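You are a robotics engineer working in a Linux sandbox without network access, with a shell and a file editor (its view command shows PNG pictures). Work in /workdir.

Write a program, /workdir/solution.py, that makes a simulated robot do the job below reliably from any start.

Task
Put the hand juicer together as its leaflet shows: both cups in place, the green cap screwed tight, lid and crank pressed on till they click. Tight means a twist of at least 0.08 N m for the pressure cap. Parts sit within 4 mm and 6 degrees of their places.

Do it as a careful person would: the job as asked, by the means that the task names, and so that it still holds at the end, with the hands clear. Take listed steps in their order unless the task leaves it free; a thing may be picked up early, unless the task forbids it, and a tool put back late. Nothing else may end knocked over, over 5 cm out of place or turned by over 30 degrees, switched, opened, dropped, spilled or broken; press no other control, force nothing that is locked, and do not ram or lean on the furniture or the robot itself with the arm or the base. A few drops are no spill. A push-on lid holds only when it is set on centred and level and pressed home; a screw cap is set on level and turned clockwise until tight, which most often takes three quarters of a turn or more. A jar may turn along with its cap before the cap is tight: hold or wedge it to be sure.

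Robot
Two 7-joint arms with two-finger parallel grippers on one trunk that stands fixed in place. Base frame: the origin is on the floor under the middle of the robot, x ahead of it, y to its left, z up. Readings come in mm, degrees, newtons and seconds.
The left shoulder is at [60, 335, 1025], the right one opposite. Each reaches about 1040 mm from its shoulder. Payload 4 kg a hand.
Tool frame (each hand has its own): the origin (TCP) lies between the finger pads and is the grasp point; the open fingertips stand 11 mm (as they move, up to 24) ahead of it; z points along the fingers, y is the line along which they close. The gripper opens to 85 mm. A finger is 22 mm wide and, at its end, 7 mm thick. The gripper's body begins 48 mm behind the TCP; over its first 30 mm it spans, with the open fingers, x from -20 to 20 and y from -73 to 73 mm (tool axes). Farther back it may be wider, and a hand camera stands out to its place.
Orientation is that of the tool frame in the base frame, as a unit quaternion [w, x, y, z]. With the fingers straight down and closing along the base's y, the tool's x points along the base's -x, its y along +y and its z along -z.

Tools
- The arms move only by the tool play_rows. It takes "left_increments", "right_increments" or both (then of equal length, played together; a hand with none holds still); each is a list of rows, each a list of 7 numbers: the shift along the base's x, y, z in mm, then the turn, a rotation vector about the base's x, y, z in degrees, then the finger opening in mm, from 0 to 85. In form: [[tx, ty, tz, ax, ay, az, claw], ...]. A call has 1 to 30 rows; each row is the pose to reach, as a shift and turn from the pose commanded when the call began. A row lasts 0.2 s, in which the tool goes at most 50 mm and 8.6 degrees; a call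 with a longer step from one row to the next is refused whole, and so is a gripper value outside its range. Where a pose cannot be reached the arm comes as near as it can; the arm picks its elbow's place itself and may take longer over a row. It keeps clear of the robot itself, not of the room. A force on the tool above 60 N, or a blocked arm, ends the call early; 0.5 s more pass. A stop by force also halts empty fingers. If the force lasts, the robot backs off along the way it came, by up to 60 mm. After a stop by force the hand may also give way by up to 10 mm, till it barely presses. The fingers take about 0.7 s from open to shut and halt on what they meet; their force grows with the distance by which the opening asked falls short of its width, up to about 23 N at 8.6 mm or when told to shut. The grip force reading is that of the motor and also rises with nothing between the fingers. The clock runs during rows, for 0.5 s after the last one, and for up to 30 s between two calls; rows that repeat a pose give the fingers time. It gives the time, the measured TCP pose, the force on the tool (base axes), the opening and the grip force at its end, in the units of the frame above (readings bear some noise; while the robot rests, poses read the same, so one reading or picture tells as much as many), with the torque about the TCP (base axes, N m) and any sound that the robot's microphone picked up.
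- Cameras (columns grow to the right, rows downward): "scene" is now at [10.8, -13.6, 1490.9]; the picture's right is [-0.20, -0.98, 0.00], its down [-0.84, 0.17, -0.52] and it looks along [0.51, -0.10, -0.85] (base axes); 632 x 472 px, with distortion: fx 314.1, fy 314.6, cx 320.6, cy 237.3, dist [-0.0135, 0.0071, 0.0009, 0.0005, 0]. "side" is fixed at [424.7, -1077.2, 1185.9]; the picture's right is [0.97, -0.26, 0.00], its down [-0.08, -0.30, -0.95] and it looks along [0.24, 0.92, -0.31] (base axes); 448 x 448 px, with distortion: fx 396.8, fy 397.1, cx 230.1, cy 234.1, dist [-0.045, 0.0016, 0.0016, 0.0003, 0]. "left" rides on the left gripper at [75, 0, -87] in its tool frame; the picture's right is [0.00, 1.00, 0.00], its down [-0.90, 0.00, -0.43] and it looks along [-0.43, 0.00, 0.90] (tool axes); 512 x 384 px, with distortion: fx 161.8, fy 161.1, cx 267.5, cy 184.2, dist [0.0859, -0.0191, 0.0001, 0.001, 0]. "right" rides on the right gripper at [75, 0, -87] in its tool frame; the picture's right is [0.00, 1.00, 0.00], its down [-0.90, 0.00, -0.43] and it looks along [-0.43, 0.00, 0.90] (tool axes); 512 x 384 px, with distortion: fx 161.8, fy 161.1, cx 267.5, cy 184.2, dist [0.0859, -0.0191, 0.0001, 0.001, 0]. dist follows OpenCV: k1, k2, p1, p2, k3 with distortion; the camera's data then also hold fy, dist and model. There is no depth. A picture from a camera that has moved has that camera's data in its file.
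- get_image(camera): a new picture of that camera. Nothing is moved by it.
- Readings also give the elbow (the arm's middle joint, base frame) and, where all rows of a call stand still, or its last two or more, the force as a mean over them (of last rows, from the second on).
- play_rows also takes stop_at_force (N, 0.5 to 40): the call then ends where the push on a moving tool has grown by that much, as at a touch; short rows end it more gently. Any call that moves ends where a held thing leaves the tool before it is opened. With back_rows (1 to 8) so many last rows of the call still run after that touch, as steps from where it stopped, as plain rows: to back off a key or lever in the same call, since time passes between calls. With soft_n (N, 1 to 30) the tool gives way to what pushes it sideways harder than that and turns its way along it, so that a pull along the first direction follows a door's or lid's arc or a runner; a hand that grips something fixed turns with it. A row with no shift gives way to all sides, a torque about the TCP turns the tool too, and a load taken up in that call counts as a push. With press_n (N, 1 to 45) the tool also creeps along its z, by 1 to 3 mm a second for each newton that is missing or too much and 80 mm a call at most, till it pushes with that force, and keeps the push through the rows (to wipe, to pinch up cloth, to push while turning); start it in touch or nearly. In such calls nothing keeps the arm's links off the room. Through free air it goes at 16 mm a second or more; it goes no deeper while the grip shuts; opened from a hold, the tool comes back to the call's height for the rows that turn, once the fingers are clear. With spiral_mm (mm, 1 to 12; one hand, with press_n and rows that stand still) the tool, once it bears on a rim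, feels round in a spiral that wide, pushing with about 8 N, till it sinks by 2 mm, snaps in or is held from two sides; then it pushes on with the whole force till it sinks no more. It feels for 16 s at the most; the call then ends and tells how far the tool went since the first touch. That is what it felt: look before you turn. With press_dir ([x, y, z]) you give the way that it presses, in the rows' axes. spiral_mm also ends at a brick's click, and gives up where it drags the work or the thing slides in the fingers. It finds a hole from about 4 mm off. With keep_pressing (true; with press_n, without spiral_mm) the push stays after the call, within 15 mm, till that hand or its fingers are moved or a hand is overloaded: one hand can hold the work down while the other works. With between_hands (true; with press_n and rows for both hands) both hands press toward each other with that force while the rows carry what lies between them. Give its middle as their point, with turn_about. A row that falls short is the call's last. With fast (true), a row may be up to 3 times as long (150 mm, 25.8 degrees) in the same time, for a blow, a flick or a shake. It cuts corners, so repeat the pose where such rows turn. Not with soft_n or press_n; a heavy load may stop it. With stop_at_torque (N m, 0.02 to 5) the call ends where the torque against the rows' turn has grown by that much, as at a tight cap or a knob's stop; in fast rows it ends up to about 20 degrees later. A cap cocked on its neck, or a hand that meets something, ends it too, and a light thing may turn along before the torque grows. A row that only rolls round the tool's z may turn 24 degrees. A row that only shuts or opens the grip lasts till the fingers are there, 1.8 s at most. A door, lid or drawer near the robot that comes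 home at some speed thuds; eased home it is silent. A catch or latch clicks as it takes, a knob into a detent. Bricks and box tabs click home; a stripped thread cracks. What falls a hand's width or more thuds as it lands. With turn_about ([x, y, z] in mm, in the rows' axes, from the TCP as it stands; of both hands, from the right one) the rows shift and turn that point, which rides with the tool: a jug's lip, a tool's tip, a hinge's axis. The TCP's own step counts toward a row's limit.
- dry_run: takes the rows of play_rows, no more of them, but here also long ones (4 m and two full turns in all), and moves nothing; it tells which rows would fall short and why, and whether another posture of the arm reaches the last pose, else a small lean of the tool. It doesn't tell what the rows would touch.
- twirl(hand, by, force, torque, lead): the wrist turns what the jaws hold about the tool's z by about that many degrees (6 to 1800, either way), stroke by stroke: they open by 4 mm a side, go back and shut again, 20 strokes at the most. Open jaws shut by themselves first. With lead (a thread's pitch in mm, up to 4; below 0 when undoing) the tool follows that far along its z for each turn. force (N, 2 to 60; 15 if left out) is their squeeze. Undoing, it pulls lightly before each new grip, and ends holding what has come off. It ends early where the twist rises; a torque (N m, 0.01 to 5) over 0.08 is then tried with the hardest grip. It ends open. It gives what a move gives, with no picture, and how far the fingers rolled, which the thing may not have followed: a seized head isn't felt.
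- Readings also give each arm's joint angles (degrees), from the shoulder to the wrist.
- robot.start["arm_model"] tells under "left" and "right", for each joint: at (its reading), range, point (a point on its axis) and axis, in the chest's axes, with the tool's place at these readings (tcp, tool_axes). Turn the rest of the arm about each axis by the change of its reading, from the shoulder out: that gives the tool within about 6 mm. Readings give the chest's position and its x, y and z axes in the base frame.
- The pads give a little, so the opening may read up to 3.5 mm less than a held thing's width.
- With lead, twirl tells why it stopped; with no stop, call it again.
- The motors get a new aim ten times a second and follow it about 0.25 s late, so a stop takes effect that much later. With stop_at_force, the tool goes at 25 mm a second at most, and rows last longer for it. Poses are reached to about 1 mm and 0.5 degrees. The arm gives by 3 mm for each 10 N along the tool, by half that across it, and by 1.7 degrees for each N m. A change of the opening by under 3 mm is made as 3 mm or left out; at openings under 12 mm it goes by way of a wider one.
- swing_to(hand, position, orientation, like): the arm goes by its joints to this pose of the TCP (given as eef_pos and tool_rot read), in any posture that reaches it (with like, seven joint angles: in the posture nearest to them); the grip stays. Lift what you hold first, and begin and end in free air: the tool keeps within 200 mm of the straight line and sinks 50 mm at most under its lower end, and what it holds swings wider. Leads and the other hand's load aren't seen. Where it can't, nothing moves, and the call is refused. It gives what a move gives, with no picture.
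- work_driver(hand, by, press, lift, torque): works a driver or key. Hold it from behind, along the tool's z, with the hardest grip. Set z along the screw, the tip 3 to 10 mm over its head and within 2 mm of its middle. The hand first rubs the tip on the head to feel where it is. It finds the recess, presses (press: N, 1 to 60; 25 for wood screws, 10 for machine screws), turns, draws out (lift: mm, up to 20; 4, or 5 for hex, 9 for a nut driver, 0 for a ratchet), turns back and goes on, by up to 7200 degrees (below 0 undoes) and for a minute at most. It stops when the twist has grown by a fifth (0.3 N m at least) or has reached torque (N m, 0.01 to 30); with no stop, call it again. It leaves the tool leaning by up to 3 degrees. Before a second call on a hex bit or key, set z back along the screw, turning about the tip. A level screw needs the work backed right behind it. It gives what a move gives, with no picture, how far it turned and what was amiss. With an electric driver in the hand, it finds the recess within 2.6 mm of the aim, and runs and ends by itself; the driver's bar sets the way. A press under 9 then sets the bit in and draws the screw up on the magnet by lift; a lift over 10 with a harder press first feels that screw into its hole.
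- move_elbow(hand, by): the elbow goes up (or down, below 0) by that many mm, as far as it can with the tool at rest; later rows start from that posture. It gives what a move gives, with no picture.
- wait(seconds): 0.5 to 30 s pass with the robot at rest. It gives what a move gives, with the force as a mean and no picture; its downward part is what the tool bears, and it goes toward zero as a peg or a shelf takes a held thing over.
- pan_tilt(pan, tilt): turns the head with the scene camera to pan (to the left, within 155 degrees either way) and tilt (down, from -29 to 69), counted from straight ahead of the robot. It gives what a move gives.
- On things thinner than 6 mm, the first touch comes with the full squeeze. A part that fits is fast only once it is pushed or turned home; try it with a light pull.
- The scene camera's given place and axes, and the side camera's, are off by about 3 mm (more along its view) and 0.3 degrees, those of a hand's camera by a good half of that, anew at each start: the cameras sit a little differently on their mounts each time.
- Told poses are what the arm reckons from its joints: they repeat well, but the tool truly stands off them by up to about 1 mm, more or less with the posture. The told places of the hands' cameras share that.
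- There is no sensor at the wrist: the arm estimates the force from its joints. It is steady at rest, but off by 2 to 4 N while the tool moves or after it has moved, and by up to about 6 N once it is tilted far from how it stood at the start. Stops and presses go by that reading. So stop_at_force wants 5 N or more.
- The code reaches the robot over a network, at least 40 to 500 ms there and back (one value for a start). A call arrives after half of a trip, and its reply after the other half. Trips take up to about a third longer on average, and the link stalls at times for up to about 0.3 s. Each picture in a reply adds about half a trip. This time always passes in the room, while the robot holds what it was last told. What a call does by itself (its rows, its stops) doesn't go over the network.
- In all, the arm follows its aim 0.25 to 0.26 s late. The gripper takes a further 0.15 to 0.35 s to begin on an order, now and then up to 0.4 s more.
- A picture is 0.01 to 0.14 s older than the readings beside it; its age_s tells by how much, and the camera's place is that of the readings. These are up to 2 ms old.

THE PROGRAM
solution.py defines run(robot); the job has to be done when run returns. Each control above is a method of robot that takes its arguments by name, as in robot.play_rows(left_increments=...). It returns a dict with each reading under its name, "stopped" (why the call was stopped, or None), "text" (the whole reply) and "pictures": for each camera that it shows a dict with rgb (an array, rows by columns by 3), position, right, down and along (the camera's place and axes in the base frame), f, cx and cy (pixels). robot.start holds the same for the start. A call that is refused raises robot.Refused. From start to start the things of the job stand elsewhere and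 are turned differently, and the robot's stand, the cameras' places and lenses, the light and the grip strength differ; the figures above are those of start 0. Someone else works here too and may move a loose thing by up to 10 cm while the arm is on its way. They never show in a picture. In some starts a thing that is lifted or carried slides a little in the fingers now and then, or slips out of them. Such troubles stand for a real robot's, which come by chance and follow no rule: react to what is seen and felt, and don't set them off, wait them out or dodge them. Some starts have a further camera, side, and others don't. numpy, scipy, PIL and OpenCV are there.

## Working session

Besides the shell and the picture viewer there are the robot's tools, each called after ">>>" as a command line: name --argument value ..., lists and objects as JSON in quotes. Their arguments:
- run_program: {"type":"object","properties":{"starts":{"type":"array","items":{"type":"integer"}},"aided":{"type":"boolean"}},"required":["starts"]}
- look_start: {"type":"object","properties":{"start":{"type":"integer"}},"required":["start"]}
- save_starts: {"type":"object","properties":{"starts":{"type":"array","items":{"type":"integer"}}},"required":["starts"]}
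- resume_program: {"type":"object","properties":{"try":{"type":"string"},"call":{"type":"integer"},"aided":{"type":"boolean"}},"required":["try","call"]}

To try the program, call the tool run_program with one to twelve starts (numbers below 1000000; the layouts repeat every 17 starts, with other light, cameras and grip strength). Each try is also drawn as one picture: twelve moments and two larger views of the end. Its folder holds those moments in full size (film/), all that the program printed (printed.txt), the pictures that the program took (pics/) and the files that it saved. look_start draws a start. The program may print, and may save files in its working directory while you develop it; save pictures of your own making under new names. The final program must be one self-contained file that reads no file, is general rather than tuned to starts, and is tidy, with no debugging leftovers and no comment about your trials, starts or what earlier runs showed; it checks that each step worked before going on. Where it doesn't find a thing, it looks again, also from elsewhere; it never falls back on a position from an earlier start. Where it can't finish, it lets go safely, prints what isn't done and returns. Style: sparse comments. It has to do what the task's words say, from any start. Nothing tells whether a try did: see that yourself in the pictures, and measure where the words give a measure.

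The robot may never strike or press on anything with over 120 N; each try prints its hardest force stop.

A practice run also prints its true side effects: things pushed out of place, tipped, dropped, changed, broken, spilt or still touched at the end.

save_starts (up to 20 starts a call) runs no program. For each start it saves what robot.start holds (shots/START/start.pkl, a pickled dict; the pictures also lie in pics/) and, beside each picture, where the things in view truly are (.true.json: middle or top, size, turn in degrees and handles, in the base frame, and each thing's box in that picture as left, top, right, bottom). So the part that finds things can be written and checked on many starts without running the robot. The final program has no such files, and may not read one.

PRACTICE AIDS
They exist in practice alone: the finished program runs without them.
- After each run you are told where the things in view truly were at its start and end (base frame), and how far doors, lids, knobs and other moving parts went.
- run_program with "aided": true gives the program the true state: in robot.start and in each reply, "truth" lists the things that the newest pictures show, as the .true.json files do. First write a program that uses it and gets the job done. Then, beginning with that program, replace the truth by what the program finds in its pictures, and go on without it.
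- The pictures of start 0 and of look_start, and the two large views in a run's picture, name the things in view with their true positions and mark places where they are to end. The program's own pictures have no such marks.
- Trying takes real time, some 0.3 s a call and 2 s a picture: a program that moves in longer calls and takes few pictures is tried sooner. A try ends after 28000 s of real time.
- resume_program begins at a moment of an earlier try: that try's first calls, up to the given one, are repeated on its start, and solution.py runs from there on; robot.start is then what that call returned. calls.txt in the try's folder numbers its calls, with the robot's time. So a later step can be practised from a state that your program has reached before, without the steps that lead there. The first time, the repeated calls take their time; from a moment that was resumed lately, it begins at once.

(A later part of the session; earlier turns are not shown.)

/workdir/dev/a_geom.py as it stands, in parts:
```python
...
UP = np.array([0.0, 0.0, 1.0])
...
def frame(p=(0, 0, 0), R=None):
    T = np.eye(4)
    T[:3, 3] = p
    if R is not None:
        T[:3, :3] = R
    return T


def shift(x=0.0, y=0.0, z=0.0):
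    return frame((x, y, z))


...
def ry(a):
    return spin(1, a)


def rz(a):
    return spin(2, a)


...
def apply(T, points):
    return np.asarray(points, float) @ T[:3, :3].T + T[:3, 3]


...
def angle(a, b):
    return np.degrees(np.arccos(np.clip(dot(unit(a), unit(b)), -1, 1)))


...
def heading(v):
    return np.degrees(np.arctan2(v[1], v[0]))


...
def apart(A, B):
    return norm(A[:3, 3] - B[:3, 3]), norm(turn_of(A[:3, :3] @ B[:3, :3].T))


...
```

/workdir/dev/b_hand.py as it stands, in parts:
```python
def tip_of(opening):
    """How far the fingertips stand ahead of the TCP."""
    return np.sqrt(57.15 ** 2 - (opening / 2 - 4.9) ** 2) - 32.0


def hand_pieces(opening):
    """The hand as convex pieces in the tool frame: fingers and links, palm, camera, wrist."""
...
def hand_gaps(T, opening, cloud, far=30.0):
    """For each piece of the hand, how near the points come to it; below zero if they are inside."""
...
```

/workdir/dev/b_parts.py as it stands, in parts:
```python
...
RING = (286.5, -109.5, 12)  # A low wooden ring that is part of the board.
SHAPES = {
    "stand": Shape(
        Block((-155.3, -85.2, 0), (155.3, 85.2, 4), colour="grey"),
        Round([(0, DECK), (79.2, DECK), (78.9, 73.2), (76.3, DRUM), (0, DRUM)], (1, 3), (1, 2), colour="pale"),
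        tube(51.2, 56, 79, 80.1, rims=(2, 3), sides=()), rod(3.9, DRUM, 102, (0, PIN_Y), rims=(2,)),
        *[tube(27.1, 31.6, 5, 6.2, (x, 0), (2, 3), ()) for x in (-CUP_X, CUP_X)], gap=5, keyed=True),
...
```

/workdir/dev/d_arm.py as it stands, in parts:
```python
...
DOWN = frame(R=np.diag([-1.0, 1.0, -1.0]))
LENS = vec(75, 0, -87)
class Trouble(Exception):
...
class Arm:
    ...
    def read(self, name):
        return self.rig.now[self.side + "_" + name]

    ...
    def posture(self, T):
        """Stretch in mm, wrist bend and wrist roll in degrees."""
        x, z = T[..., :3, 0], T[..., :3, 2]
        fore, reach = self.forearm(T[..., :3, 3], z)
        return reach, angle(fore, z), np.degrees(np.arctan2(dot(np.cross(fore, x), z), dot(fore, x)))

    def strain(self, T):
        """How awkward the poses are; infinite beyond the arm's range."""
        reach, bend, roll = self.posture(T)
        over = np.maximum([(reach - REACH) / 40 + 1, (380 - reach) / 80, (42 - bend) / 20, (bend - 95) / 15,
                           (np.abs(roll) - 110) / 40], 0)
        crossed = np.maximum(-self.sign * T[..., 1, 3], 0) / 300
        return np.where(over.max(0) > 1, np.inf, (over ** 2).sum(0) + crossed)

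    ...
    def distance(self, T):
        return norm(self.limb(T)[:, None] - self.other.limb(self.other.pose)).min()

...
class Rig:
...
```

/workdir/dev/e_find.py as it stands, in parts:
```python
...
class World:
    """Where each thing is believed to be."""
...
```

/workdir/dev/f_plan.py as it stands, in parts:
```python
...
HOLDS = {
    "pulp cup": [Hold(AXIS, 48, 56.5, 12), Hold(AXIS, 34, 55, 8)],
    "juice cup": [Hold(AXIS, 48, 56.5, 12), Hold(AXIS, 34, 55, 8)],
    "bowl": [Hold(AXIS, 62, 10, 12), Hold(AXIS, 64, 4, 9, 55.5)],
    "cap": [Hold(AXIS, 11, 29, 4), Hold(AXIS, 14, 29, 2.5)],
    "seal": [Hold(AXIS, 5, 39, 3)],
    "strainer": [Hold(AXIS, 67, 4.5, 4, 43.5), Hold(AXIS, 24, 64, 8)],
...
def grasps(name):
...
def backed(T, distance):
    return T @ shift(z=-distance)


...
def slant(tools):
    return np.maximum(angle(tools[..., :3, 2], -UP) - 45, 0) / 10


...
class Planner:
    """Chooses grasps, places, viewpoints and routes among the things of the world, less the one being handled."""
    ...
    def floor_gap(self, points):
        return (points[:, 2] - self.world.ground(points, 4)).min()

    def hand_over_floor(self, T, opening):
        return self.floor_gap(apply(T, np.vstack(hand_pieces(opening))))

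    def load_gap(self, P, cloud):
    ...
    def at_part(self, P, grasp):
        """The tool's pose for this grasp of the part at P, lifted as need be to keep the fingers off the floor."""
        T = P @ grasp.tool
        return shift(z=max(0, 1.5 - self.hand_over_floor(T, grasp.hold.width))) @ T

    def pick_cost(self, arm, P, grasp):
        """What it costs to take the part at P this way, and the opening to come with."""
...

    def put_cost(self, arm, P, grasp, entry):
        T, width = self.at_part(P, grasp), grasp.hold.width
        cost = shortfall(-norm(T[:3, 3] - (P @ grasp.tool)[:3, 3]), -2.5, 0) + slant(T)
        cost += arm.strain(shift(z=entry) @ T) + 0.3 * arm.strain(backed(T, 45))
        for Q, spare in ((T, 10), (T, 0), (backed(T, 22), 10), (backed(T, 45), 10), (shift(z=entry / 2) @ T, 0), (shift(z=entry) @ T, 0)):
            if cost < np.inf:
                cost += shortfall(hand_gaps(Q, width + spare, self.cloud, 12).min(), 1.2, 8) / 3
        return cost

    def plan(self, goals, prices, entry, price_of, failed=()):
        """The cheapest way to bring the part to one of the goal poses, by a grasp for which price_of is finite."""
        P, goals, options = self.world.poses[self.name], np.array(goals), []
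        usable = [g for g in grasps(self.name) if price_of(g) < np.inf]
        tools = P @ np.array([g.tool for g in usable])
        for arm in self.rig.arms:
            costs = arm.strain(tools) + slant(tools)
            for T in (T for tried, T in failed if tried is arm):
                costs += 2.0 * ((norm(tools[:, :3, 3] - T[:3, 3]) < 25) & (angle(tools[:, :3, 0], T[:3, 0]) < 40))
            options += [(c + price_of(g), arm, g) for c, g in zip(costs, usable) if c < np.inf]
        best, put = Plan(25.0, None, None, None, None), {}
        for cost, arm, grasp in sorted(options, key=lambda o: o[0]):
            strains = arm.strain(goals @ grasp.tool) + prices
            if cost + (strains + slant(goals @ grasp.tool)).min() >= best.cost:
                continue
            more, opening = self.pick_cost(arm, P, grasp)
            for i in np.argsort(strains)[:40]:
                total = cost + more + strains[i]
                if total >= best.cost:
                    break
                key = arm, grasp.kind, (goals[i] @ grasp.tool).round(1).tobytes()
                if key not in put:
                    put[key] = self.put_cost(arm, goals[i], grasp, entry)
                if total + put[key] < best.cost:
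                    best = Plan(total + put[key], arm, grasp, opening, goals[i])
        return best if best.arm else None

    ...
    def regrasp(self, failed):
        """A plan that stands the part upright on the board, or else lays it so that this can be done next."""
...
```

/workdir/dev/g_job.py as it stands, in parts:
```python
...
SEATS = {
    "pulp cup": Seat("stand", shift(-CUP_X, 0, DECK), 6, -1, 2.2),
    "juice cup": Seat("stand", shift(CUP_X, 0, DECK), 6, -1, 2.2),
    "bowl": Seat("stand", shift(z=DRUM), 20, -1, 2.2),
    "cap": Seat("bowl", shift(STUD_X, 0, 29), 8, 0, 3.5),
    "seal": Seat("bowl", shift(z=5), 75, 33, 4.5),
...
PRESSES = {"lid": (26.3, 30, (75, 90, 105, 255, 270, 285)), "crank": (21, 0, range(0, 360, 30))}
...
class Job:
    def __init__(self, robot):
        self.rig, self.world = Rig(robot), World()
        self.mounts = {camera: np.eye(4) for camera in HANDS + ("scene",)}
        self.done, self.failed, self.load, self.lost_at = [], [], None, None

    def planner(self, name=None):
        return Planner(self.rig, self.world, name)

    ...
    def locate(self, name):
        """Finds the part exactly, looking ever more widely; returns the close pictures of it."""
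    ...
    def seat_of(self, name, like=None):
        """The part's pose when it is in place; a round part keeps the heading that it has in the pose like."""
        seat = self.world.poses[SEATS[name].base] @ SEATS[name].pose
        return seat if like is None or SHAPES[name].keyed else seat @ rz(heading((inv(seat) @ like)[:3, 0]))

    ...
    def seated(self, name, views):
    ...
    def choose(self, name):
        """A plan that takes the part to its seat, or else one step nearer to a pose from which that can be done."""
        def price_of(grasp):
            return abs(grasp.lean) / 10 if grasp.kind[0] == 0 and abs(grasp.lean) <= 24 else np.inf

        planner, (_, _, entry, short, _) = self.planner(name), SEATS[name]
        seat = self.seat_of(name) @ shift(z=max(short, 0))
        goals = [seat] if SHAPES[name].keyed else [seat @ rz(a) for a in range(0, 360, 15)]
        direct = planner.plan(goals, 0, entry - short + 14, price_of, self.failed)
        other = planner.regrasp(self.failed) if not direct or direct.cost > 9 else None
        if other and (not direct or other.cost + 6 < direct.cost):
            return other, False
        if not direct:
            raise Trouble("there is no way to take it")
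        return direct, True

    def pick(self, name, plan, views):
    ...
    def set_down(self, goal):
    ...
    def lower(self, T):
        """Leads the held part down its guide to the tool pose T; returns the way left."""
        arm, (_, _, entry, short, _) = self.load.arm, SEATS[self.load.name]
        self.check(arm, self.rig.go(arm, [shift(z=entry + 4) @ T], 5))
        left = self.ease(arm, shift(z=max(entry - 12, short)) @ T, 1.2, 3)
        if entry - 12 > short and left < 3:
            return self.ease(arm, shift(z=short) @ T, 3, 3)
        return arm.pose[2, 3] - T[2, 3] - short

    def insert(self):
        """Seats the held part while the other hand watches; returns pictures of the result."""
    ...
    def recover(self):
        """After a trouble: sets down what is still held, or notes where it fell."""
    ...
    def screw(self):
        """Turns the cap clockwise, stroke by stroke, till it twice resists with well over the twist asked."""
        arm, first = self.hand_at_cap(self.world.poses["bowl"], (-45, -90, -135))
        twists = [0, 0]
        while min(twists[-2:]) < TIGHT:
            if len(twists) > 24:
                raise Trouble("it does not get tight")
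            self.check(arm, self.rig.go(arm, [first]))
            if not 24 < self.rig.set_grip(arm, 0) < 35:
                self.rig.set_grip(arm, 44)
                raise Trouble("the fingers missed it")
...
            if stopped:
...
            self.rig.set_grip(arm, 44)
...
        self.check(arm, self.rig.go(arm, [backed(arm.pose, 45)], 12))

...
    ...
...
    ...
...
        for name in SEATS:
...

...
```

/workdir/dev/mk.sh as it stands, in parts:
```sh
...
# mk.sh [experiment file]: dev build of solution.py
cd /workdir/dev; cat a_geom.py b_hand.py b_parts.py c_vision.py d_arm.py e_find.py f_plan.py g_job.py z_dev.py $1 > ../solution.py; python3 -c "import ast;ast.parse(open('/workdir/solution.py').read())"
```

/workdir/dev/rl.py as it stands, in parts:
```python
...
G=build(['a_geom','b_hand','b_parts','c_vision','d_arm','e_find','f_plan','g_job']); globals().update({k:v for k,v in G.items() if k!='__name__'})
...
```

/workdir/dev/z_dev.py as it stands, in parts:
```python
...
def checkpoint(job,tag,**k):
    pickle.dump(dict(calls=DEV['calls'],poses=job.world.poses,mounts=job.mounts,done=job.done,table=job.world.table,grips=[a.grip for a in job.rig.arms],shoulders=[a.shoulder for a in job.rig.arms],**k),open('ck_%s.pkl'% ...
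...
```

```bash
            stopped = self.rig.roll(arm, 90, stop_at_torque=0.25)
            if stopped:
                self.rig.roll(arm, 8)
            held = arm.read("moment")[2]
            self.rig.set_grip(arm, 44)
            twists.append(held - arm.read("moment")[2])
            note("stroke", "cap", n=len(twists) - 2, rolled=apart(arm.pose, first)[1], held=held, twist=twists[-1])
        self.check(arm, self.rig.go(arm, [backed(arm.pose, 45)], 12))

    def centre_bowl(self):
        """The bowl can swing round the stand's pin; fingers that close on the cap where it belongs swing it back."""
        world, aim = self.world, 0.0
        for _ in range(4):
            views = self.views_of(world.middle("bowl"), 110, 2, (30, 45))
            views = world.anchored("stand", self.seat_of("bowl")[:3, 3], views)
            T = fit(SHAPES["bowl"], world.poses["bowl"], views, (3, 3, 0.3, 0, 0, 3), world.others("bowl", "cap"))
            self.move_bowl(T)
            off = inv(self.seat_of("bowl")) @ T
            note("centred?", "bowl", off=off[:3, 3], yaw=heading(off[:3, 0]), share=support(SHAPES["bowl"], T, views, world.others("bowl"))[0])
            if norm(off[:2, 3]) < 1.8:
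                return views
            arm, _ = self.hand_at_cap(self.seat_of("bowl") @ shift(y=PIN_Y) @ rz(aim) @ shift(y=-PIN_Y), (-57,))
            self.rig.set_grip(arm, 0)
            self.rig.set_grip(arm, 44)
            self.check(arm, self.rig.go(arm, [backed(arm.pose, 45)], 12))
        raise Trouble("the bowl does not stay centred")

    def move_bowl(self, T):
        world = self.world
        for name in list(SEATS)[:1:-1]:
            if name in self.done or name == "cap":
                world.poses[name] = T @ inv(world.poses["bowl"]) @ world.poses[name]

    def press(self, name):
        """Presses the part home with the fingertips, right on its axis, till it clicks."""
        top, opening, headings = PRESSES[name]
        P, clicks = self.world.poses[name], self.rig.clicks
        tools = [(abs(lean) / 8, touching(apply(P, (0, 0, top)), frame(R=P[:3, :3]) @ rz(a) @ DOWN @ ry(lean), opening))
                 for a in headings for lean in (0, -8, 8, -16, 16, -24, 24)]
        rise = 70 if opening else 30
        arm, (T,) = self.planner().handiest([(price, [shift(z=6) @ T]) for price, T in tools], opening, rise)
        self.park(arm.other)
        self.travel(arm, shift(z=rise) @ T, opening)
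        self.ease(arm, T)
        left = self.ease(arm, shift(z=-10) @ T, 1.5, 7)
        for force in (22, 30, 40):
            if self.rig.clicks == clicks and left < 9:
                self.rig.play({arm: [arm.pose] * 6}, press_n=force, press_dir=[0, 0, -1])
                note("pressed", name, left=left, force=arm.read("ft_force"), at=arm.pose[:3, 3] - T[:3, 3] + 6 * UP, lean=angle(T[:3, 2], -UP))
        self.rig.go(arm, [shift(z=10) @ arm.pose, shift(z=rise) @ T], 10)
        if self.rig.clicks == clicks:
            raise Trouble("it does not click")

    # The steps

    def attempt(self, name):
        """One try at getting the part in place and fast; returns whether it is."""
        views, clicks = self.locate(name), self.rig.clicks
        if not self.seated(name, views):
            plan, final = self.choose(name)
            note("plan", name, arm=plan.arm.side, kind=plan.grasp.kind, cost=plan.cost, final=final, opening=plan.opening, goal=plan.goal[:3, 3])
            self.pick(name, plan, views)
            if not final:
                self.set_down(plan.goal)
            if not final or not self.seated(name, self.insert()):
                return False
        if name == "cap":
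            self.screw()
        elif name in PRESSES and self.rig.clicks == clicks:
            self.press(name)
        return True

    def install(self, name):
        for _ in range(10):
            try:
                self.recover()
                if self.attempt(name):
                    return self.done.append(name)
            except Trouble as trouble:
                print("Trouble with the %s: %s." % (name, trouble))
        raise Trouble("the %s could not be put in place" % name)

    def assemble(self):
        for name in SEATS:
            if name not in self.done:
                checkpoint(self, name)
                self.install(name)
                if name in ("cap", "crank"):
                    self.centre_bowl()

    def finish(self):
        try:
            self.recover()
            for arm in sorted(self.rig.arms, key=lambda arm: -arm.pose[2, 3]):
                self.park(arm)
        except Trouble as trouble:
            print("Could not clear the hands: %s." % trouble)


def run(robot):
    job = Job(robot)
    try:
        job.survey()
        job.assemble()
    except Trouble as trouble:
        print("Stopped: %s. Not done: %s." % (trouble, ", ".join(name for name in SEATS if name not in job.done)))
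    job.finish()
E
python3 - <<'E'
s=open('f_plan.py').read()
s=s.replace('''    def handiest(''','''    def place_for(self, load, tilt):
        """A free place at which the held part can be set down with this tilt, if there is one."""
        goals, prices = self.free_places(ry(tilt))
        grasp, arm = load.plan.grasp, load.arm
        costs = [price + arm.strain(P @ grasp.tool) + self.put_cost(arm, P, grasp, 30) for P, price in zip(goals, prices)]
        return goals[np.argmin(costs)] if min(costs, default=np.inf) < np.inf else None

    def handiest(''')
open('f_plan.py','w').write(s)
E
cat load.py
```

```text
import sys,pickle,glob,json,time
sys.path.insert(0,'/workdir/dev')
def build(files):
    g=sys.modules['__main__'].__dict__.setdefault('_G',{'__name__':'__main__'})
    for f in files: exec(compile(open(f'/workdir/dev/{f}.py').read(),f'/workdir/dev/{f}.py','exec'),g)
    return g
def survey(i):
    f=glob.glob(f'/workdir/runs/00[67]_start{34+i}/log.pkl')[0]; log=pickle.load(open(f,'rb')); T={}
    for l in log:
        tr=l[5]; tr=tr['things'] if isinstance(tr,dict) else tr
        for t in tr or (): T[t['name']]=t
    return log,T
```

```bash
cd /workdir/dev; python3 - <<'E'
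s=open('g_job.py').read()
s=s.replace('''            if name in self.done or name == "cap":
''','''            if name in self.done:
''')
a=s.index('    def attempt'); b=s.index('    def assemble')
s=s[:a]+'''    def put_in_place(self, name):
        """One try at it; returns whether the part is in place."""
        views = self.locate(name)
        if self.seated(name, views):
            return True
        plan, final = self.choose(name)
        note("plan", name, arm=plan.arm.side, kind=plan.grasp.kind, cost=plan.cost, final=final, opening=plan.opening, goal=plan.goal[:3, 3])
        self.pick(name, plan, views)
        if not final:
            self.set_down(plan.goal)
        return final and self.seated(name, self.insert())

    def install(self, name):
        self.rig.clicks = self.strokes = 0
        for _ in range(10):
            try:
                self.recover()
                caught = self.strokes or name in PRESSES and self.rig.clicks
                if caught or self.put_in_place(name):
                    if name == "cap":
                        self.screw()
                    if name in PRESSES and not self.rig.clicks:
                        self.press(name)
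                    return self.done.append(name)
            except Trouble as trouble:
                print("Trouble with the %s: %s." % (name, trouble))
        raise Trouble("the %s could not be put in place" % name)

'''+s[b:]
s=s.replace('''        P, clicks = self.world.poses[name], self.rig.clicks
''','''        P = self.world.poses[name]
''').replace('if self.rig.clicks == clicks and left < 9','if not self.rig.clicks and left < 9').replace('if self.rig.clicks == clicks:','if not self.rig.clicks:')
s=s.replace('self.done, self.failed, self.load, self.lost_at = [], [], None, None','self.done, self.failed, self.load, self.lost_at, self.strokes = [], [], None, None, 0')
s=s.replace('''            twists.append(held - arm.read("moment")[2])
''','''            twists.append(held - arm.read("moment")[2])
            self.strokes += 1
''').replace('if len(twists) > 24:','if self.strokes > 24:')
open('g_job.py','w').write(s)
E
cat > tplan.py <<'E'
from rl import *
import types
class R:
    start=pickle.load(open('/workdir/shots/0/start.pkl','rb'))
def setpose(rig,arm,T):
    q=Rotation.from_matrix(T[:3,:3]).as_quat(); n=rig.now=dict(rig.now)
    n[arm.side+'_eef_pos']=T[:3,3]; n[arm.side+'_tool_rot']=[q[3],*q[:3]]; J=list(n[arm.side+'_joint angles']); J[6]=arm.sign*arm.posture(T)[2]; n[arm.side+'_joint angles']=J
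S=dict(rows=0,out=[],job=None,width=0,turn=0)
def play(self,paths,**o):
    self.now=dict(self.now,stopped=None)
    for arm,path in paths.items():
        S['rows']+=len(path)+3
        for A,B in zip([arm.pose]+path,path):
            d,a=apart(A,B)
            if d>50 or a>8.6 and d>.01: S['out'].append('LONGROW %.0f %.1f'%(d,a))
        m=min(arm.distance(T) for T in path)
        if m<165: S['out'].append('near%.0f'%m)
        setpose(self,arm,path[-1]); self.now[arm.side+'_opening']=arm.grip or S['width']
        self.now[arm.side+'_moment']=[0,0,.5*(arm.grip==0)]
    if 'press_n' in o: self.clicks+=1
Rig.play=play
Job.picture=lambda self,arm=None: types.SimpleNamespace(eye=apply(arm.pose,LENS))
World.find_again=lambda self,n,v:(.6,self.poses[n]); World.follow=lambda *a:None; World.anchored=lambda s,n,p,v:v; World.score=lambda *a:.6
G['fit']=lambda shape,T,*a,**k:T; G['support']=lambda *a,**k:(.6,200)
Job.in_hand=lambda self,v:None
def note(what,name,**k):
    if what=='plan':
        S['out'].append('%s:%s%s%s %.1f'%(name[:3],k['arm'][0],k['kind'][:2],'' if k['final'] else '>%s'%np.round(k['goal'][:2]),k['cost'])); S['width']=HOLDS[name][k['kind'][0]].width
    elif what=='pressed': S['out'].append('press%.0f'%k['lean'])
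    elif what in('no view','NOT SEATED'): S['out'].append(what)
    elif what=='base' and k['eyes']<2: S['out'].append('NOWATCH')
G['note']=note; G['peek']=G['checkpoint']=lambda *a,**k:None; G['print']=lambda s:S['out'].append(s)
def mkjob(i):
    job=Job(R); P,M,T=pickle.load(open(f'world{i}.pkl','rb')); P['ring']=P['board']@shift(*RING); job.world.poses=P; job.world.table=T
    for a in job.rig.arms: setpose(job.rig,a,a.home)
    return job
def one(i):
    S.update(rows=0,out=[]); job=mkjob(i); t=time.time()
    try: job.assemble()
    except Trouble as e: S['out'].append('STOP %s'%e)
    job.finish()
    return '%d: %s | %.0fs sim, %.0fs cpu'%(i,', '.join(S['out']),S['rows']*.2,time.time()-t)
if __name__=='__main__':
    from multiprocessing import Pool
    for r in Pool(2).imap(one,[int(a) for a in sys.argv[1:]] or range(17)): print(r[:900],flush=True)
E
time python3 tplan.py 0 9
```

```text
0: pul:l(0, 0) 0.0, jui:r(0, 0) 0.0, bow:l(0, 16) 2.3, cap:l(0, 16) 1.8, sea:r(0, 0) 0.0, str:r(1, 70)>[658. 174.] 8.0, str:l(0, 0)>[538. 177.] 1.6, str:r(0, 0) 1.8, aug:r(0, 8) 0.8, lid:r(0, 16) 1.7, press0, pus:r(0, 8) 1.9, cra:r(0, 45)>[ 681. -395.] 7.3, cra:r(0, 8) 1.0, press8 | 515s sim, 15s cpu
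9: pul:l(0, 0) 0.1, jui:r(0, 0) 0.0, bow:l(0, 0) 0.5, cap:l(0, 0) 0.1, sea:r(0, 0) 0.4, str:r(0, 0) 1.2, aug:r(0, 0) 0.1, lid:r(0, 8) 1.4, press0, pus:r(0, 8) 1.8, cra:r(0, 0) 0.2, press0 | 451s sim, 9s cpu
real	0m15.968s
user	0m22.399s
sys	0m2.741s
```

```bash
cd /workdir/dev; time python3 tplan.py 1 2 3 4 5 6 7 8 10 11 12 13 14 15 16
```

```text
1: pul:l(0, 0) 0.0, jui:r(0, 8) 0.8, bow:l(0, 8) 1.9, cap:l(0, 16) 1.9, sea:l(0, 0)>[535. 180.] 1.5, sea:r(0, 0) 1.5, str:r(1, 110)>[ 707. -342.] 10.3, str:r(0, 45)>[ 724. -313.] 3.9, str:r(0, 0) 1.2, aug:r(0, 8) 1.1, lid:r(0, -16) 3.2, press8, pus:r(0, 16) 2.7, cra:l(1, 45)>[524. 219.] 4.2, cra:l(0, -24) 3.4, press8 | 570s sim, 14s cpu
2: pul:r(0, 0) 0.4, jui:r(0, 0) 0.0, bow:l(0, 8) 1.4, cap:l(0, 8) 0.8, sea:r(0, 0) 0.5, str:r(0, 0) 1.2, aug:r(0, 0) 0.6, lid:r(0, 8) 1.0, press0, pus:r(0, 8) 2.6, cra:l(1, 90)>[469. 218.] 8.2, cra:l(1, 55)>[474. 214.] 4.0, cra:r(0, 0) 1.3, press0 | 494s sim, 14s cpu
3: pul:l(0, -8) 1.0, no view, jui:r(0, 90)>[ 573. -324.] 8.4, jui:r(0, 0) 0.0, no view, bow:l(0, 0) 0.1, cap:l(0, 90)>[469. 243.] 7.4, cap:l(1, 70)>[593. 236.] 5.6, cap:l(0, 0) 0.0, sea:r(0, 0) 0.0, str:r(1, 70)>[ 573. -344.] 6.5, str:r(0, 0) 1.2, aug:r(0, 0) 0.0, lid:r(0, 0) 0.0, press0, pus:r(0, 0) 0.8, cra:r(1, 45)>[ 547. -284.] 4.5, cra:r(0, 0) 0.2, press0 | 585s sim, 13s cpu
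4: pul:l(0, 0) 0.1, jui:r(0, 0) 0.1, bow:l(0, 0) 0.0, cap:l(0, 0) 0.0, sea:l(0, 0) 0.0, str:r(1, 70)>[474. 366.] 8.7, str:l(0, 0) 1.2, aug:l(0, 0) 0.7, lid:r(0, -8) 2.3, press0, pus:l(0, 0) 0.8, cra:l(1, -45)>[503. 349.] 5.5, cra:l(0, 0) 0.2, press0 | 546s sim, 12s cpu
5: pul:l(0, 0) 0.0, jui:r(0, 0) 0.0, bow:l(0, 8) 1.2, cap:l(0, 0) 0.0, sea:r(0, 0) 0.4, str:r(0, 0) 1.2, aug:r(0, 8) 0.9, lid:r(0, 16) 1.9, press8, pus:r(0, 8) 2.3, cra:l(1, -90)>[523. 260.] 8.7, cra:l(1, 45)>[488. 220.] 2.1, cra:l(0, -16) 3.1, press8 | 529s sim, 10s cpu
6: pul:l(0, 0) 0.0, jui:r(0, 0) 0.0, no view, no view, no view, bow:l(0, 0) 0.0, cap:l(0, 0) 0.0, sea:r(0, 0) 1.6, str:r(0, 0) 1.6, aug:l(0, 0) 0.1, lid:r(0, 8) 2.2, press0, pus:l(0, 0) 2.0, cra:l(0, -8) 7.9, press0 | 489s sim, 10s cpu
7: pul:l(0, 0) 0.0, jui:r(0, 0) 0.1, bow:l(0, 8) 1.6, cap:r(0, 0) 0.0, sea:r(0, 0) 0.0, str:r(0, 0) 1.2, aug:r(0, 0) 0.0, lid:r(0, 0) 0.0, press0, pus:r(0, 0) 0.8, cra:l(1, 70)>[489. 173.] 6.5, cra:r(0, 0) 0.9, press0 | 489s sim, 9s cpu
8: pul:l(0, 0) 0.1, jui:l(0, -16) 6.1, bow:l(0, 0) 0.0, cap:l(0, 0) 0.0, sea:l(0, 0) 0.1, str:r(0, 0) 1.2, aug:r(0, 8) 1.0, lid:r(0, 8) 2.2, press0, pus:l(0, 0) 1.0, cra:r(0, 45)>[ 638. -257.] 5.8, cra:r(0, 0) 1.1, press0 | 501s sim, 10s cpu
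10: pul:l(0, 0) 0.1, near165, near165, jui:r(0, 0) 0.0, near165, bow:l(0, 0) 0.1, cap:l(0, 0) 0.1, sea:r(0, 0) 0.4, str:r(0, 0) 1.2, aug:r(0, 0) 0.1, lid:r(0, 8) 0.8, press0, pus:r(0, 0) 1.0, cra:l(1, 55)>[494. 267.] 6.3, cra:l(0, 0) 0.5, press0 | 510s sim, 10s cpu
11: pul:l(0, 0) 0.3, near155, near154, jui:r(0, 0) 0.0, bow:l(0, 0) 0.1, cap:l(0, 0) 0.1, sea:l(0, 0) 0.3, str:l(1, 70)>[479. 254.] 6.5, str:l(0, 0) 1.2, aug:r(0, 0) 0.0, lid:r(0, 0) 0.0, press0, pus:r(0, 0) 0.9, cra:l(1, 35)>[486. 257.] 3.8, cra:l(0, 0) 0.3, press0 | 528s sim, 11s cpu
12: pul:l(0, 0) 0.0, jui:r(0, 0) 0.0, bow:l(0, 8) 1.1, Trouble with the cap: there is no way to take it., Trouble with the cap: there is no way to take it., Trouble with the cap: there is no way to take it., Trouble with the cap: there is no way to take it., Trouble with the cap: there is no way to take it., Trouble with the cap: there is no way to take it., Trouble with the cap: there is no way to take it., Trouble with the cap: there is no way to take it., Trouble with the cap: there is no way to take it., Trouble with the cap: there is no way to take it., STOP the cap could not be put in place | 158s sim, 42s cpu
13: pul:r(0, 8) 2.4, NOWATCH, jui:l(0, 0) 1.0, bow:l(0, 8) 1.0, cap:r(0, 8) 1.8, sea:l(0, 0)>[458.  55.] 0.6, sea:l(0, 0)>[458.  55.] 0.3, sea:l(0, 0)>[458.  55.] 0.3, sea:l(0, 0)>[458.  55.] 0.3, sea:l(0, 0)>[458.  55.] 0.3, sea:l(0, 0)>[458.  55.] 0.3, sea:l(0, 0)>[458.  55.] 0.3, sea:l(0, 0)>[458.  55.] 0.3, sea:l(0, 0)>[458.  55.] 0.3, sea:l(0, 0)>[458.  55.] 0.3, STOP the seal could not be put in place | 476s sim, 10s cpu
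14: pul:l(0, 110)>[683. 324.] 8.4, pul:l(0, 45)>[663. 291.] 2.1, pul:l(0, 0) 0.0, jui:r(0, 0) 0.0, bow:l(0, 0) 0.0, cap:l(0, -70)>[461. 232.] 7.7, cap:l(0, -24) 5.5, sea:r(0, 0) 0.4, str:r(0, 0) 1.2, aug:r(0, 8) 1.3, lid:r(0, 16) 2.7, press0, pus:l(0, 8) 1.9, cra:r(1, 45)>[ 688. -250.] 4.6, cra:r(0, 8) 1.2, press8 | 584s sim, 12s cpu
15: pul:l(0, 0) 0.0, near162, near162, jui:r(0, 0) 0.0, bow:l(0, 0) 0.0, cap:l(0, 0) 0.3, sea:l(0, 0) 0.0, str:r(0, 0) 1.2, aug:r(0, 0) 0.2, lid:r(0, -8) 1.9, press0, pus:l(0, 0) 1.2, cra:l(1, 90)>[463. 335.] 8.4, cra:l(1, 45)>[448. 300.] 2.3, cra:l(0, 0) 0.3, press0 | 528s sim, 11s cpu
16: pul:l(0, 0) 0.1, jui:r(0, 0) 0.0, bow:l(0, 0) 0.0, cap:l(0, 0) 0.0, sea:l(0, 0) 0.0, str:r(0, 8) 3.9, aug:l(0, 0) 0.5, lid:r(0, 24) 4.5, press0, pus:l(0, 8) 2.8, cra:l(1, -45)>[520. 381.] 3.3, cra:l(0, 0) 0.2, press0 | 494s sim, 8s cpu
real	1m38.748s
user	3m11.344s
sys	0m3.976s
```

```bash
cd /workdir/dev; cat > t.py <<'E'
from tplan import *
job=mkjob(12); W=job.world
for n in ('pulp cup','juice cup','bowl'): W.poses[n]=job.seat_of(n)
print(W.poses['leaflet'].round(1), W.poses['cap'][:3,3])
pl=job.planner('cap'); P=W.poses['cap']; res=[]
for g in grasps('cap'):
    T=pl.at_part(P,g)
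    for arm in job.rig.arms:
        if arm.strain(T)<np.inf and abs(g.lean)<60:
            o=41
            gaps={n:min(hand_gaps(Q,o,apply(X,SHAPES[n].cloud),20).min() for Q in (T,backed(T,22),backed(T,45))) for n,X in W.poses.items() if n in('stand','bowl','leaflet')}
            res.append((min(gaps.values()),arm.side,g.kind,round(heading(T[:3,2])),{k:round(v) for k,v in gaps.items()},pl.pick_cost(arm,P,g),arm.strain(backed(T,45))))
for r in sorted(res,key=lambda r:-r[0])[:10]: print(r)
E
python3 t.py
```

```text
[[ 9.000e-01 -1.000e-01  5.000e-01  8.944e+02]
 [ 0.000e+00  1.000e+00  0.000e+00 -2.988e+02]
 [-5.000e-01  0.000e+00  9.000e-01  7.400e+02]
 [ 0.000e+00  0.000e+00  0.000e+00  1.000e+00]] [803.10682165 -36.47034334 751.74563346]
(np.float64(0.36307638306288936), 'right', (1, 55, 0), 75, {'stand': 0, 'leaflet': 20, 'bowl': 12}, (np.float64(inf), None), array(0.))
(np.float64(-0.2075812558670478), 'right', (1, -55, 0), 75, {'stand': 0, 'leaflet': 20, 'bowl': 12}, (inf, None), array(0.))
(np.float64(-0.2695679737401804), 'right', (0, 55, 0), 75, {'stand': 0, 'leaflet': 20, 'bowl': 12}, (np.float64(inf), None), array(0.))
(np.float64(-0.5208389527724933), 'right', (0, -55, 0), 75, {'stand': -1, 'leaflet': 20, 'bowl': 12}, (inf, None), array(0.))
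(np.float64(-2.4602691138380806), 'right', (0, -45, 0), 75, {'stand': -2, 'leaflet': 20, 'bowl': 12}, (np.float64(inf), None), array(0.))
(np.float64(-2.4602691138381942), 'right', (0, 45, 0), 75, {'stand': -2, 'leaflet': 20, 'bowl': 12}, (np.float64(inf), None), array(0.))
(np.float64(-3.0840148083930927), 'right', (1, -45, 0), 75, {'stand': -3, 'leaflet': 20, 'bowl': 13}, (np.float64(inf), None), array(0.))
(np.float64(-3.084014808393114), 'right', (1, 45, 0), 75, {'stand': -3, 'leaflet': 20, 'bowl': 13}, (np.float64(inf), None), array(0.))
(np.float64(-5.782359326735168), 'right', (1, 35, 0), 75, {'stand': -6, 'leaflet': 20, 'bowl': 13}, (np.float64(inf), None), array(0.12834195))
(np.float64(-5.782359326735168), 'right', (1, -35, 0), 75, {'stand': -6, 'leaflet': 20, 'bowl': 13}, (np.float64(inf), None), array(0.12834195))
```

```bash
cd /workdir/dev; python3 - <<'E'
s=open('f_plan.py').read()
s=s.replace('''    return np.maximum(angle(tools[..., :3, 2], -UP) - 45, 0) / 10
''','''    tilt = angle(tools[..., :3, 2], -UP)
    return np.where(tilt < 73, (np.maximum(tilt - 45, 0) / 13) ** 2, np.inf)
''')
s=s.replace('''        return self.floor_gap(apply(T, np.vstack(hand_pieces(opening))))
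''','''        pieces = hand_pieces(opening)
        return min(self.floor_gap(apply(T, np.vstack(pieces[:2]))), self.floor_gap(apply(T, np.vstack(pieces[2:]))) - 4)
''')
open('f_plan.py','w').write(s)
s=open('g_job.py').read()
a=s.index('    def install'); b=s.index('    def finish')
s=s[:a]+'''    def install(self, name):
        caught = self.strokes or name in PRESSES and self.rig.clicks
        if not caught and not self.put_in_place(name):
            return False
        if name == "cap":
            self.screw()
        if name in PRESSES and not self.rig.clicks:
            self.press(name)
        self.done.append(name)
        return True

    def set_aside(self, name):
        views = self.locate(name)
        plan = self.planner(name).regrasp(self.failed)
        if plan:
            note("plan", name, arm=plan.arm.side, kind=plan.grasp.kind, cost=plan.cost, final=False, opening=plan.opening, goal=plan.goal[:3, 3])
            self.pick(name, plan, views)
            self.set_down(plan.goal)
        return True

    def persist(self, step, name):
        self.rig.clicks = self.strokes = 0
        for _ in range(10):
            try:
                self.recover()
                if step(name):
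                    return
            except Trouble as trouble:
                print("Trouble with the %s: %s." % (name, trouble))
        raise Trouble("the %s could not be put in place" % name)

    def make_room(self):
        """Sets aside early any part that will be hard to get at once those before it are in place."""
        seats = {}
        for name, seat in SEATS.items():
            if name in self.world.poses:
                future = copy.copy(self.world)
                future.poses = {**self.world.poses, **seats}
                if Planner(self.rig, future, name).ease_of_taking() > max(8, self.planner(name).ease_of_taking() + 3):
                    self.persist(self.set_aside, name)
            seats[name] = {**self.world.poses, **seats}[seat.base] @ seat.pose

    def assemble(self):
        self.make_room()
        for name in SEATS:
            if name not in self.done:
                checkpoint(self, name)
                self.persist(self.install, name)
                if name in ("cap", "crank"):
                    self.centre_bowl()

'''+s[b:]
s=s.replace('ease_of_taking','taking_cost')
s=s.replace('''        seat = self.seat_of(name) @ shift(z=max(short, 0))
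        goals = [seat] if SHAPES[name].keyed else [seat @ rz(a) for a in range(0, 360, 15)]
        direct = planner.plan(goals, 0, entry - short + 14, price_of, self.failed)
''','''        heights, turns = (short, short + 9, short + 18) if short > 0 else (0,), (0,) if SHAPES[name].keyed else range(0, 360, 15)
        goals = [self.seat_of(name) @ shift(z=z) @ rz(a) for z in heights for a in turns]
        prices = np.repeat(np.arange(len(heights)), len(turns))
        direct = planner.plan(goals, prices, entry - short + 14, price_of, self.failed)
''')
s=s.replace('''        arm, (_, _, entry, short, _) = self.load.arm, SEATS[self.load.name]
''','''        arm, (_, _, entry, short, _) = self.load.arm, SEATS[self.load.name]
        if short > 0:
            short = (self.load.plan.goal - self.seat_of(self.load.name))[2, 3]
''')
open('g_job.py','w').write(s)
s=open('f_plan.py').read()
s=s.replace('''    def put_cost(''','''    def taking_cost(self):
        P, best = self.world.poses[self.name], np.inf
        tools = P @ np.array([g.tool for g in grasps(self.name)])
        costs = np.array([arm.strain(tools) + slant(tools) for arm in self.rig.arms])
        for k, i in zip(*np.unravel_index(np.argsort(costs, None), costs.shape)):
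            if costs[k, i] >= best or best < 3:
                break
            best = min(best, costs[k, i] + self.pick_cost(self.rig.arms[k], P, grasps(self.name)[i])[0])
        return best

    def put_cost(''')
s=s.replace("for i in np.argsort(strains)[:40]:","for i in np.argsort(strains)[:60]:")
open('f_plan.py','w').write(s)
s=open('tplan.py').read()
s=s.replace("S['out'].append('near%.0f'%m)","S['out'].append('near%.0f %s %s'%(m,arm.side,[f.name for f in __import__('traceback').extract_stack()[-5:-1]]))")
s=s.replace("elif what in('no view','NOT SEATED'): S['out'].append(what)","elif what in('no view','NOT SEATED'): S['out'].append(what+k.get('why','')[8:20])")
open('tplan.py','w').write(s)
E
time python3 tplan.py 1 6 8 10 11 12 13 14
```

```text
1: pul:l(0, 0) 0.0, jui:r(0, 8) 0.8, bow:l(0, 8) 1.9, cap:l(0, 16) 1.9, sea:l(0, 0)>[535. 180.] 1.5, sea:r(0, 0) 1.5, str:r(1, 110)>[ 707. -342.] 10.3, str:r(0, 45)>[ 724. -313.] 3.9, str:r(0, 0) 1.2, aug:r(0, 8) 1.1, lid:r(0, -16) 3.2, press8, pus:r(0, 16) 2.7, cra:l(1, 45)>[524. 219.] 4.2, cra:l(0, -24) 3.4, press8 | 570s sim, 14s cpu
6: pul:l(0, 0) 0.0, jui:r(0, 0) 0.0, no view no clear wa, no view no clear wa, no view no clear wa, bow:l(0, 0) 0.0, cap:l(0, 0) 0.0, sea:r(0, 0) 1.6, str:r(0, 0) 1.6, aug:l(0, 0) 0.1, lid:r(0, 8) 2.2, press0, pus:l(0, 0) 2.0, cra:r(0, -24) 8.5, press0 | 492s sim, 13s cpu
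8: pul:l(0, 0) 0.1, jui:l(0, -24) 6.4, bow:l(0, 0) 0.0, cap:l(0, 0) 0.0, sea:l(0, 0) 0.1, str:r(0, 0) 1.2, aug:r(0, 8) 1.0, lid:r(0, 8) 2.2, press0, pus:l(0, 0) 1.0, cra:r(0, 45)>[ 638. -257.] 5.7, cra:r(0, 0) 1.1, press0 | 501s sim, 11s cpu
10: pul:l(0, 0) 0.1, near165 right ['put_in_place', 'insert', 'peer', 'travel'], near165 right ['put_in_place', 'insert', 'park', 'travel'], jui:r(0, 0) 0.0, near165 left ['put_in_place', 'insert', 'peer', 'travel'], bow:l(0, 0) 0.1, cap:l(0, 0) 0.1, sea:r(0, 0) 0.4, str:r(0, 0) 1.2, aug:r(0, 0) 0.1, lid:r(0, 8) 0.8, press0, pus:r(0, 0) 1.0, cra:l(1, 55)>[494. 267.] 6.3, cra:l(0, 0) 0.5, press0 | 509s sim, 12s cpu
11: pul:l(0, 0) 0.3, near155 right ['put_in_place', 'insert', 'peer', 'travel'], near154 right ['put_in_place', 'insert', 'park', 'travel'], jui:r(0, 0) 0.0, bow:l(0, 0) 0.1, cap:l(0, 0) 0.1, sea:l(0, 0) 0.3, str:l(1, 70)>[479. 254.] 7.7, str:l(0, 0) 1.2, aug:r(0, 0) 0.0, lid:r(0, 0) 0.0, press0, pus:r(0, 0) 0.9, cra:l(1, 35)>[486. 257.] 3.6, cra:l(0, 0) 0.3, press0 | 528s sim, 11s cpu
12: pul:l(0, 0) 0.0, jui:r(0, 0) 0.0, bow:l(0, 8) 1.1, Trouble with the cap: there is no way to take it., Trouble with the cap: there is no way to take it., Trouble with the cap: there is no way to take it., Trouble with the cap: there is no way to take it., Trouble with the cap: there is no way to take it., Trouble with the cap: there is no way to take it., Trouble with the cap: there is no way to take it., Trouble with the cap: there is no way to take it., Trouble with the cap: there is no way to take it., Trouble with the cap: there is no way to take it., STOP the cap could not be put in place | 158s sim, 40s cpu
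13: pul:r(0, 8) 2.4, NOWATCH, jui:l(0, 0) 1.0, bow:l(0, 8) 1.0, cap:r(0, 8) 1.8, sea:l(0, 0)>[458.  55.] 0.6, sea:l(0, 0)>[458.  55.] 0.3, sea:l(0, 0)>[458.  55.] 0.3, sea:l(0, 0)>[458.  55.] 0.3, sea:l(0, 0)>[458.  55.] 0.3, sea:l(0, 0)>[458.  55.] 0.3, sea:l(0, 0)>[458.  55.] 0.3, sea:l(0, 0)>[458.  55.] 0.3, sea:l(0, 0)>[458.  55.] 0.3, sea:l(0, 0)>[458.  55.] 0.3, STOP the seal could not be put in place | 476s sim, 11s cpu
14: pul:l(0, 110)>[683. 324.] 8.4, pul:l(0, 45)>[663. 291.] 2.1, pul:l(0, 0) 0.0, jui:r(0, 0) 0.0, bow:l(0, 0) 0.0, cap:l(0, -70)>[461. 232.] 7.7, cap:l(0, -24) 6.0, sea:r(0, 0) 0.4, str:r(0, 0) 1.2, aug:r(0, 8) 1.3, lid:r(0, 16) 2.7, press0, pus:l(0, 8) 1.9, cra:r(1, 45)>[ 688. -250.] 4.3, cra:r(0, 8) 1.2, press8 | 584s sim, 12s cpu
real	1m5.609s
user	1m55.968s
sys	0m6.405s
```

```bash
cd /workdir/dev; cat > t.py <<'E'
from tplan import *
job=mkjob(12); W=job.world
pl=job.planner('cap'); P=W.poses['cap']; res=[]
for g in grasps('cap'):
    T=pl.at_part(P,g)
    for arm in job.rig.arms:
        if arm.strain(T)<np.inf and abs(g.lean)<60:
            o=41
            gaps={n:min(hand_gaps(Q,o,apply(X,SHAPES[n].cloud),20).min() for Q in (T,backed(T,22),backed(T,45))) for n,X in W.poses.items() if n in('stand','leaflet')}
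            res.append((round(min(gaps.values()),1),arm.side,g.kind,round(heading(T[:3,2])),{k:round(v) for k,v in gaps.items()},pl.pick_cost(arm,P,g),arm.strain(backed(T,45)),np.round(arm.posture(T))))
for r in sorted(res,key=lambda r:-r[0])[:6]: print(r)
job=mkjob(13); W=job.world
for n in ('pulp cup','juice cup','bowl','cap'): W.poses[n]=job.seat_of(n)
pl=job.planner('seal')
for h in (33,42,51,60):
  for lean in (0,8,16,24):
    g=[g for g in grasps('seal') if g.lean==lean][0]; best=[]
    for a in range(0,360,15):
        P=job.seat_of('seal')@shift(z=h)@rz(a); T=P@g.tool
        for arm in job.rig.arms:
            if arm.strain(shift(z=89-h)@T)<np.inf: best.append((round(hand_gaps(T,49,pl.cloud).min(),1),hand_gaps(T,49,pl.cloud).argmin(),round(float(pl.put_cost(arm,P,g,56)),1),round(pl.pick_cost(arm,W.poses['seal'],g)[0],1)))
    print(h,lean,max(best,default=None))
E
python3 t.py | sed 's/np.float64//g;s/np.int64//g'
```

```text
((0.4), 'right', (1, 55, 0), 75, {'stand': 0, 'leaflet': 20}, ((inf), None), array(0.), array([ 681.,   52., -103.]))
((0.0), 'right', (1, -55, 0), 75, {'stand': 0, 'leaflet': 20}, (inf, None), array(0.), array([680.,  52.,  78.]))
((-0.3), 'right', (0, 55, 0), 75, {'stand': 0, 'leaflet': 20}, ((inf), None), array(0.), array([ 681.,   52., -103.]))
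((-0.7), 'right', (0, -55, 0), 75, {'stand': -1, 'leaflet': 20}, (inf, None), array(0.), array([680.,  52.,  78.]))
((-1.9), 'right', (1, 16, 0), 15, {'stand': -2, 'leaflet': 20}, ((inf), None), array(0.37175324), array([716.,  65.,  14.]))
((-2.2), 'right', (0, 16, 0), 15, {'stand': -2, 'leaflet': 20}, ((inf), None), array(0.36493759), array([716.,  64.,  14.]))
33 0 None
33 8 ((6.1), (3), 0.7, inf)
33 16 ((3.0), (2), 1.0, inf)
33 24 ((0.0), (2), inf, inf)
42 0 None
42 8 ((11.5), (0), 1.0, inf)
42 16 ((8.5), (3), 0.1, inf)
42 24 ((5.5), (3), 0.3, inf)
51 0 None
51 8 ((12.7), (0), 1.2, inf)
51 16 ((11.4), (0), 0.1, inf)
51 24 ((10.1), (0), 0.0, inf)
60 0 None
60 8 ((14.8), (0), inf, inf)
60 16 ((13.4), (1), 0.1, inf)
60 24 ((12.6), (0), 0.0, inf)
```

```bash
cd /workdir/dev; sed -i 's/^LEANS = .*/LEANS = (8, 12, 16, 20, 24, 35, 45, 55, 62, 70, 90, 110, 125, 135, 145, 160)/; s/"seal": \[Hold(AXIS, 5, 39, 3)\]/"seal": [Hold(AXIS, 6.5, 39, 4.5)]/' f_plan.py; python3 t.py | sed 's/np.float64//g;s/np.int64//g' | head -9;  python3 tplan.py 12 13
```

```text
((0.4), 'right', (1, 55, 0), 75, {'stand': 0, 'leaflet': 20}, ((inf), None), array(0.), array([ 681.,   52., -103.]))
((0.0), 'right', (1, -55, 0), 75, {'stand': 0, 'leaflet': 20}, (inf, None), array(0.), array([680.,  52.,  78.]))
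((-0.3), 'right', (0, 55, 0), 75, {'stand': 0, 'leaflet': 20}, ((inf), None), array(0.), array([ 681.,   52., -103.]))
((-0.7), 'right', (0, -55, 0), 75, {'stand': -1, 'leaflet': 20}, (inf, None), array(0.), array([680.,  52.,  78.]))
((-1.9), 'right', (1, 16, 0), 15, {'stand': -2, 'leaflet': 20}, ((inf), None), array(0.37175324), array([716.,  65.,  14.]))
((-2.2), 'right', (0, 16, 0), 15, {'stand': -2, 'leaflet': 20}, ((inf), None), array(0.36493759), array([716.,  64.,  14.]))
33 0 None
33 8 ((6.1), (3), 0.7, (0.4))
33 16 ((3.4), (2), 0.9, (0.8))
12: pul:l(0, 0) 0.0, jui:r(0, 0) 0.0, bow:l(0, 8) 1.1, Trouble with the cap: there is no way to take it., Trouble with the cap: there is no way to take it., Trouble with the cap: there is no way to take it., Trouble with the cap: there is no way to take it., Trouble with the cap: there is no way to take it., Trouble with the cap: there is no way to take it., Trouble with the cap: there is no way to take it., Trouble with the cap: there is no way to take it., Trouble with the cap: there is no way to take it., Trouble with the cap: there is no way to take it., STOP the cap could not be put in place | 158s sim, 49s cpu
13: pul:r(0, 12) 2.1, jui:l(0, 0) 1.0, bow:l(0, 8) 1.0, cap:r(0, 8) 1.8, sea:l(0, 8) 1.5, str:r(0, 0) 1.6, aug:r(0, 12) 1.5, lid:r(0, 8) 1.0, press8, pus:l(0, 8) 2.1, cra:l(1, -45)>[476. -54.] 3.0, cra:r(0, 12) 1.4, press16 | 506s sim, 14s cpu
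```

```bash
cd /workdir/dev; cat > t.py <<'E'
from tplan import *
job=mkjob(12); W=job.world
pl=job.planner('cap'); P=W.poses['cap']; res=[]; cloud=apply(W.poses['stand'],SHAPES['stand'].cloud)
print([a.shoulder for a in job.rig.arms], W.poses['stand'][:3,3])
for h in range(-40,100,10):
    row=[]
    for lean in (8,12,16,20,24,30,40,50,60):
        best=None
        for flip in (0,180):
            T=P@shift(z=11); T=frame(T[:3,3])@rz(h)@ry(-lean)@DOWN@rz(flip)@shift(z=4-tip_of(29))
            g=hand_gaps(T,41,cloud,20); r=min(a.posture(T)[0] for a in job.rig.arms)
            if best is None or g.min()>best[0]: best=(g.min(),g.argmin(),r)
        row.append('%3.0f/%d/%3.0f'%best)
    print(h,*row)
E
python3 t.py
```

```text
[array([  60.3,  335.5, 1024.8]), array([  56.3, -333.8, 1024.8])] [681.7355976   -6.7405061  751.91909794]
-40   7/7/786   1/8/767  -7/8/745 -14/8/723 -19/8/702 -21/8/672 -27/8/626 -25/8/590 -31/10/565
-30   9/8/779   1/8/765  -6/8/742 -13/8/720 -19/8/698 -21/8/667 -27/8/619 -25/8/581 -32/10/554
-20   8/8/773   1/8/756  -6/8/740 -14/8/720 -19/8/699 -21/8/668 -27/8/621 -25/8/583 -32/10/557
-10   6/8/768  -1/8/749  -8/8/730 -15/8/712 -20/8/694 -22/8/670 -24/8/631 -25/8/595 -31/10/571
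0   3/8/764  -4/8/743 -11/8/722 -15/8/702 -15/8/682 -16/8/654 -23/8/612 -25/8/579 -31/10/557
10  -2/8/762  -6/8/739  -6/8/717  -6/8/695 -10/8/674 -15/8/644 -24/8/598 -26/8/561 -32/10/536
20   2/8/761  -0/5/738  -5/5/715  -6/8/693  -9/8/671 -16/8/639 -23/8/592 -26/8/554 -31/10/527
30  -4/5/761  -6/5/739  -7/5/716  -7/5/694  -9/8/672 -13/8/641 -24/8/595 -26/8/557 -25/8/532
40  -7/5/763  -7/5/741  -7/5/720  -7/5/699  -7/8/679 -12/8/650 -17/8/606 -19/8/572 -19/8/549
50  -7/5/766  -7/5/747  -6/4/727  -6/4/708  -6/4/690  -7/5/664  -6/8/625  -7/8/596  -8/2/577
60  -6/5/771  -6/4/754  -6/3/737  -6/3/720  -6/3/705  -6/5/682  -6/5/651  -5/3/627  -6/2/614
70  -6/5/777  -6/5/762  -5/5/748  -6/4/735  -7/5/723  -7/5/705  -7/5/681  -6/5/665  -4/4/657
80  -6/4/783  -6/5/772  -6/5/762  -6/5/752  -5/5/743  -4/4/731  -1/5/716   1/5/706   3/2/704
90  -6/5/791  -5/5/783  -4/5/777  -2/5/771  -1/5/765   1/5/759   5/2/752   6/1/750   5/1/753
```

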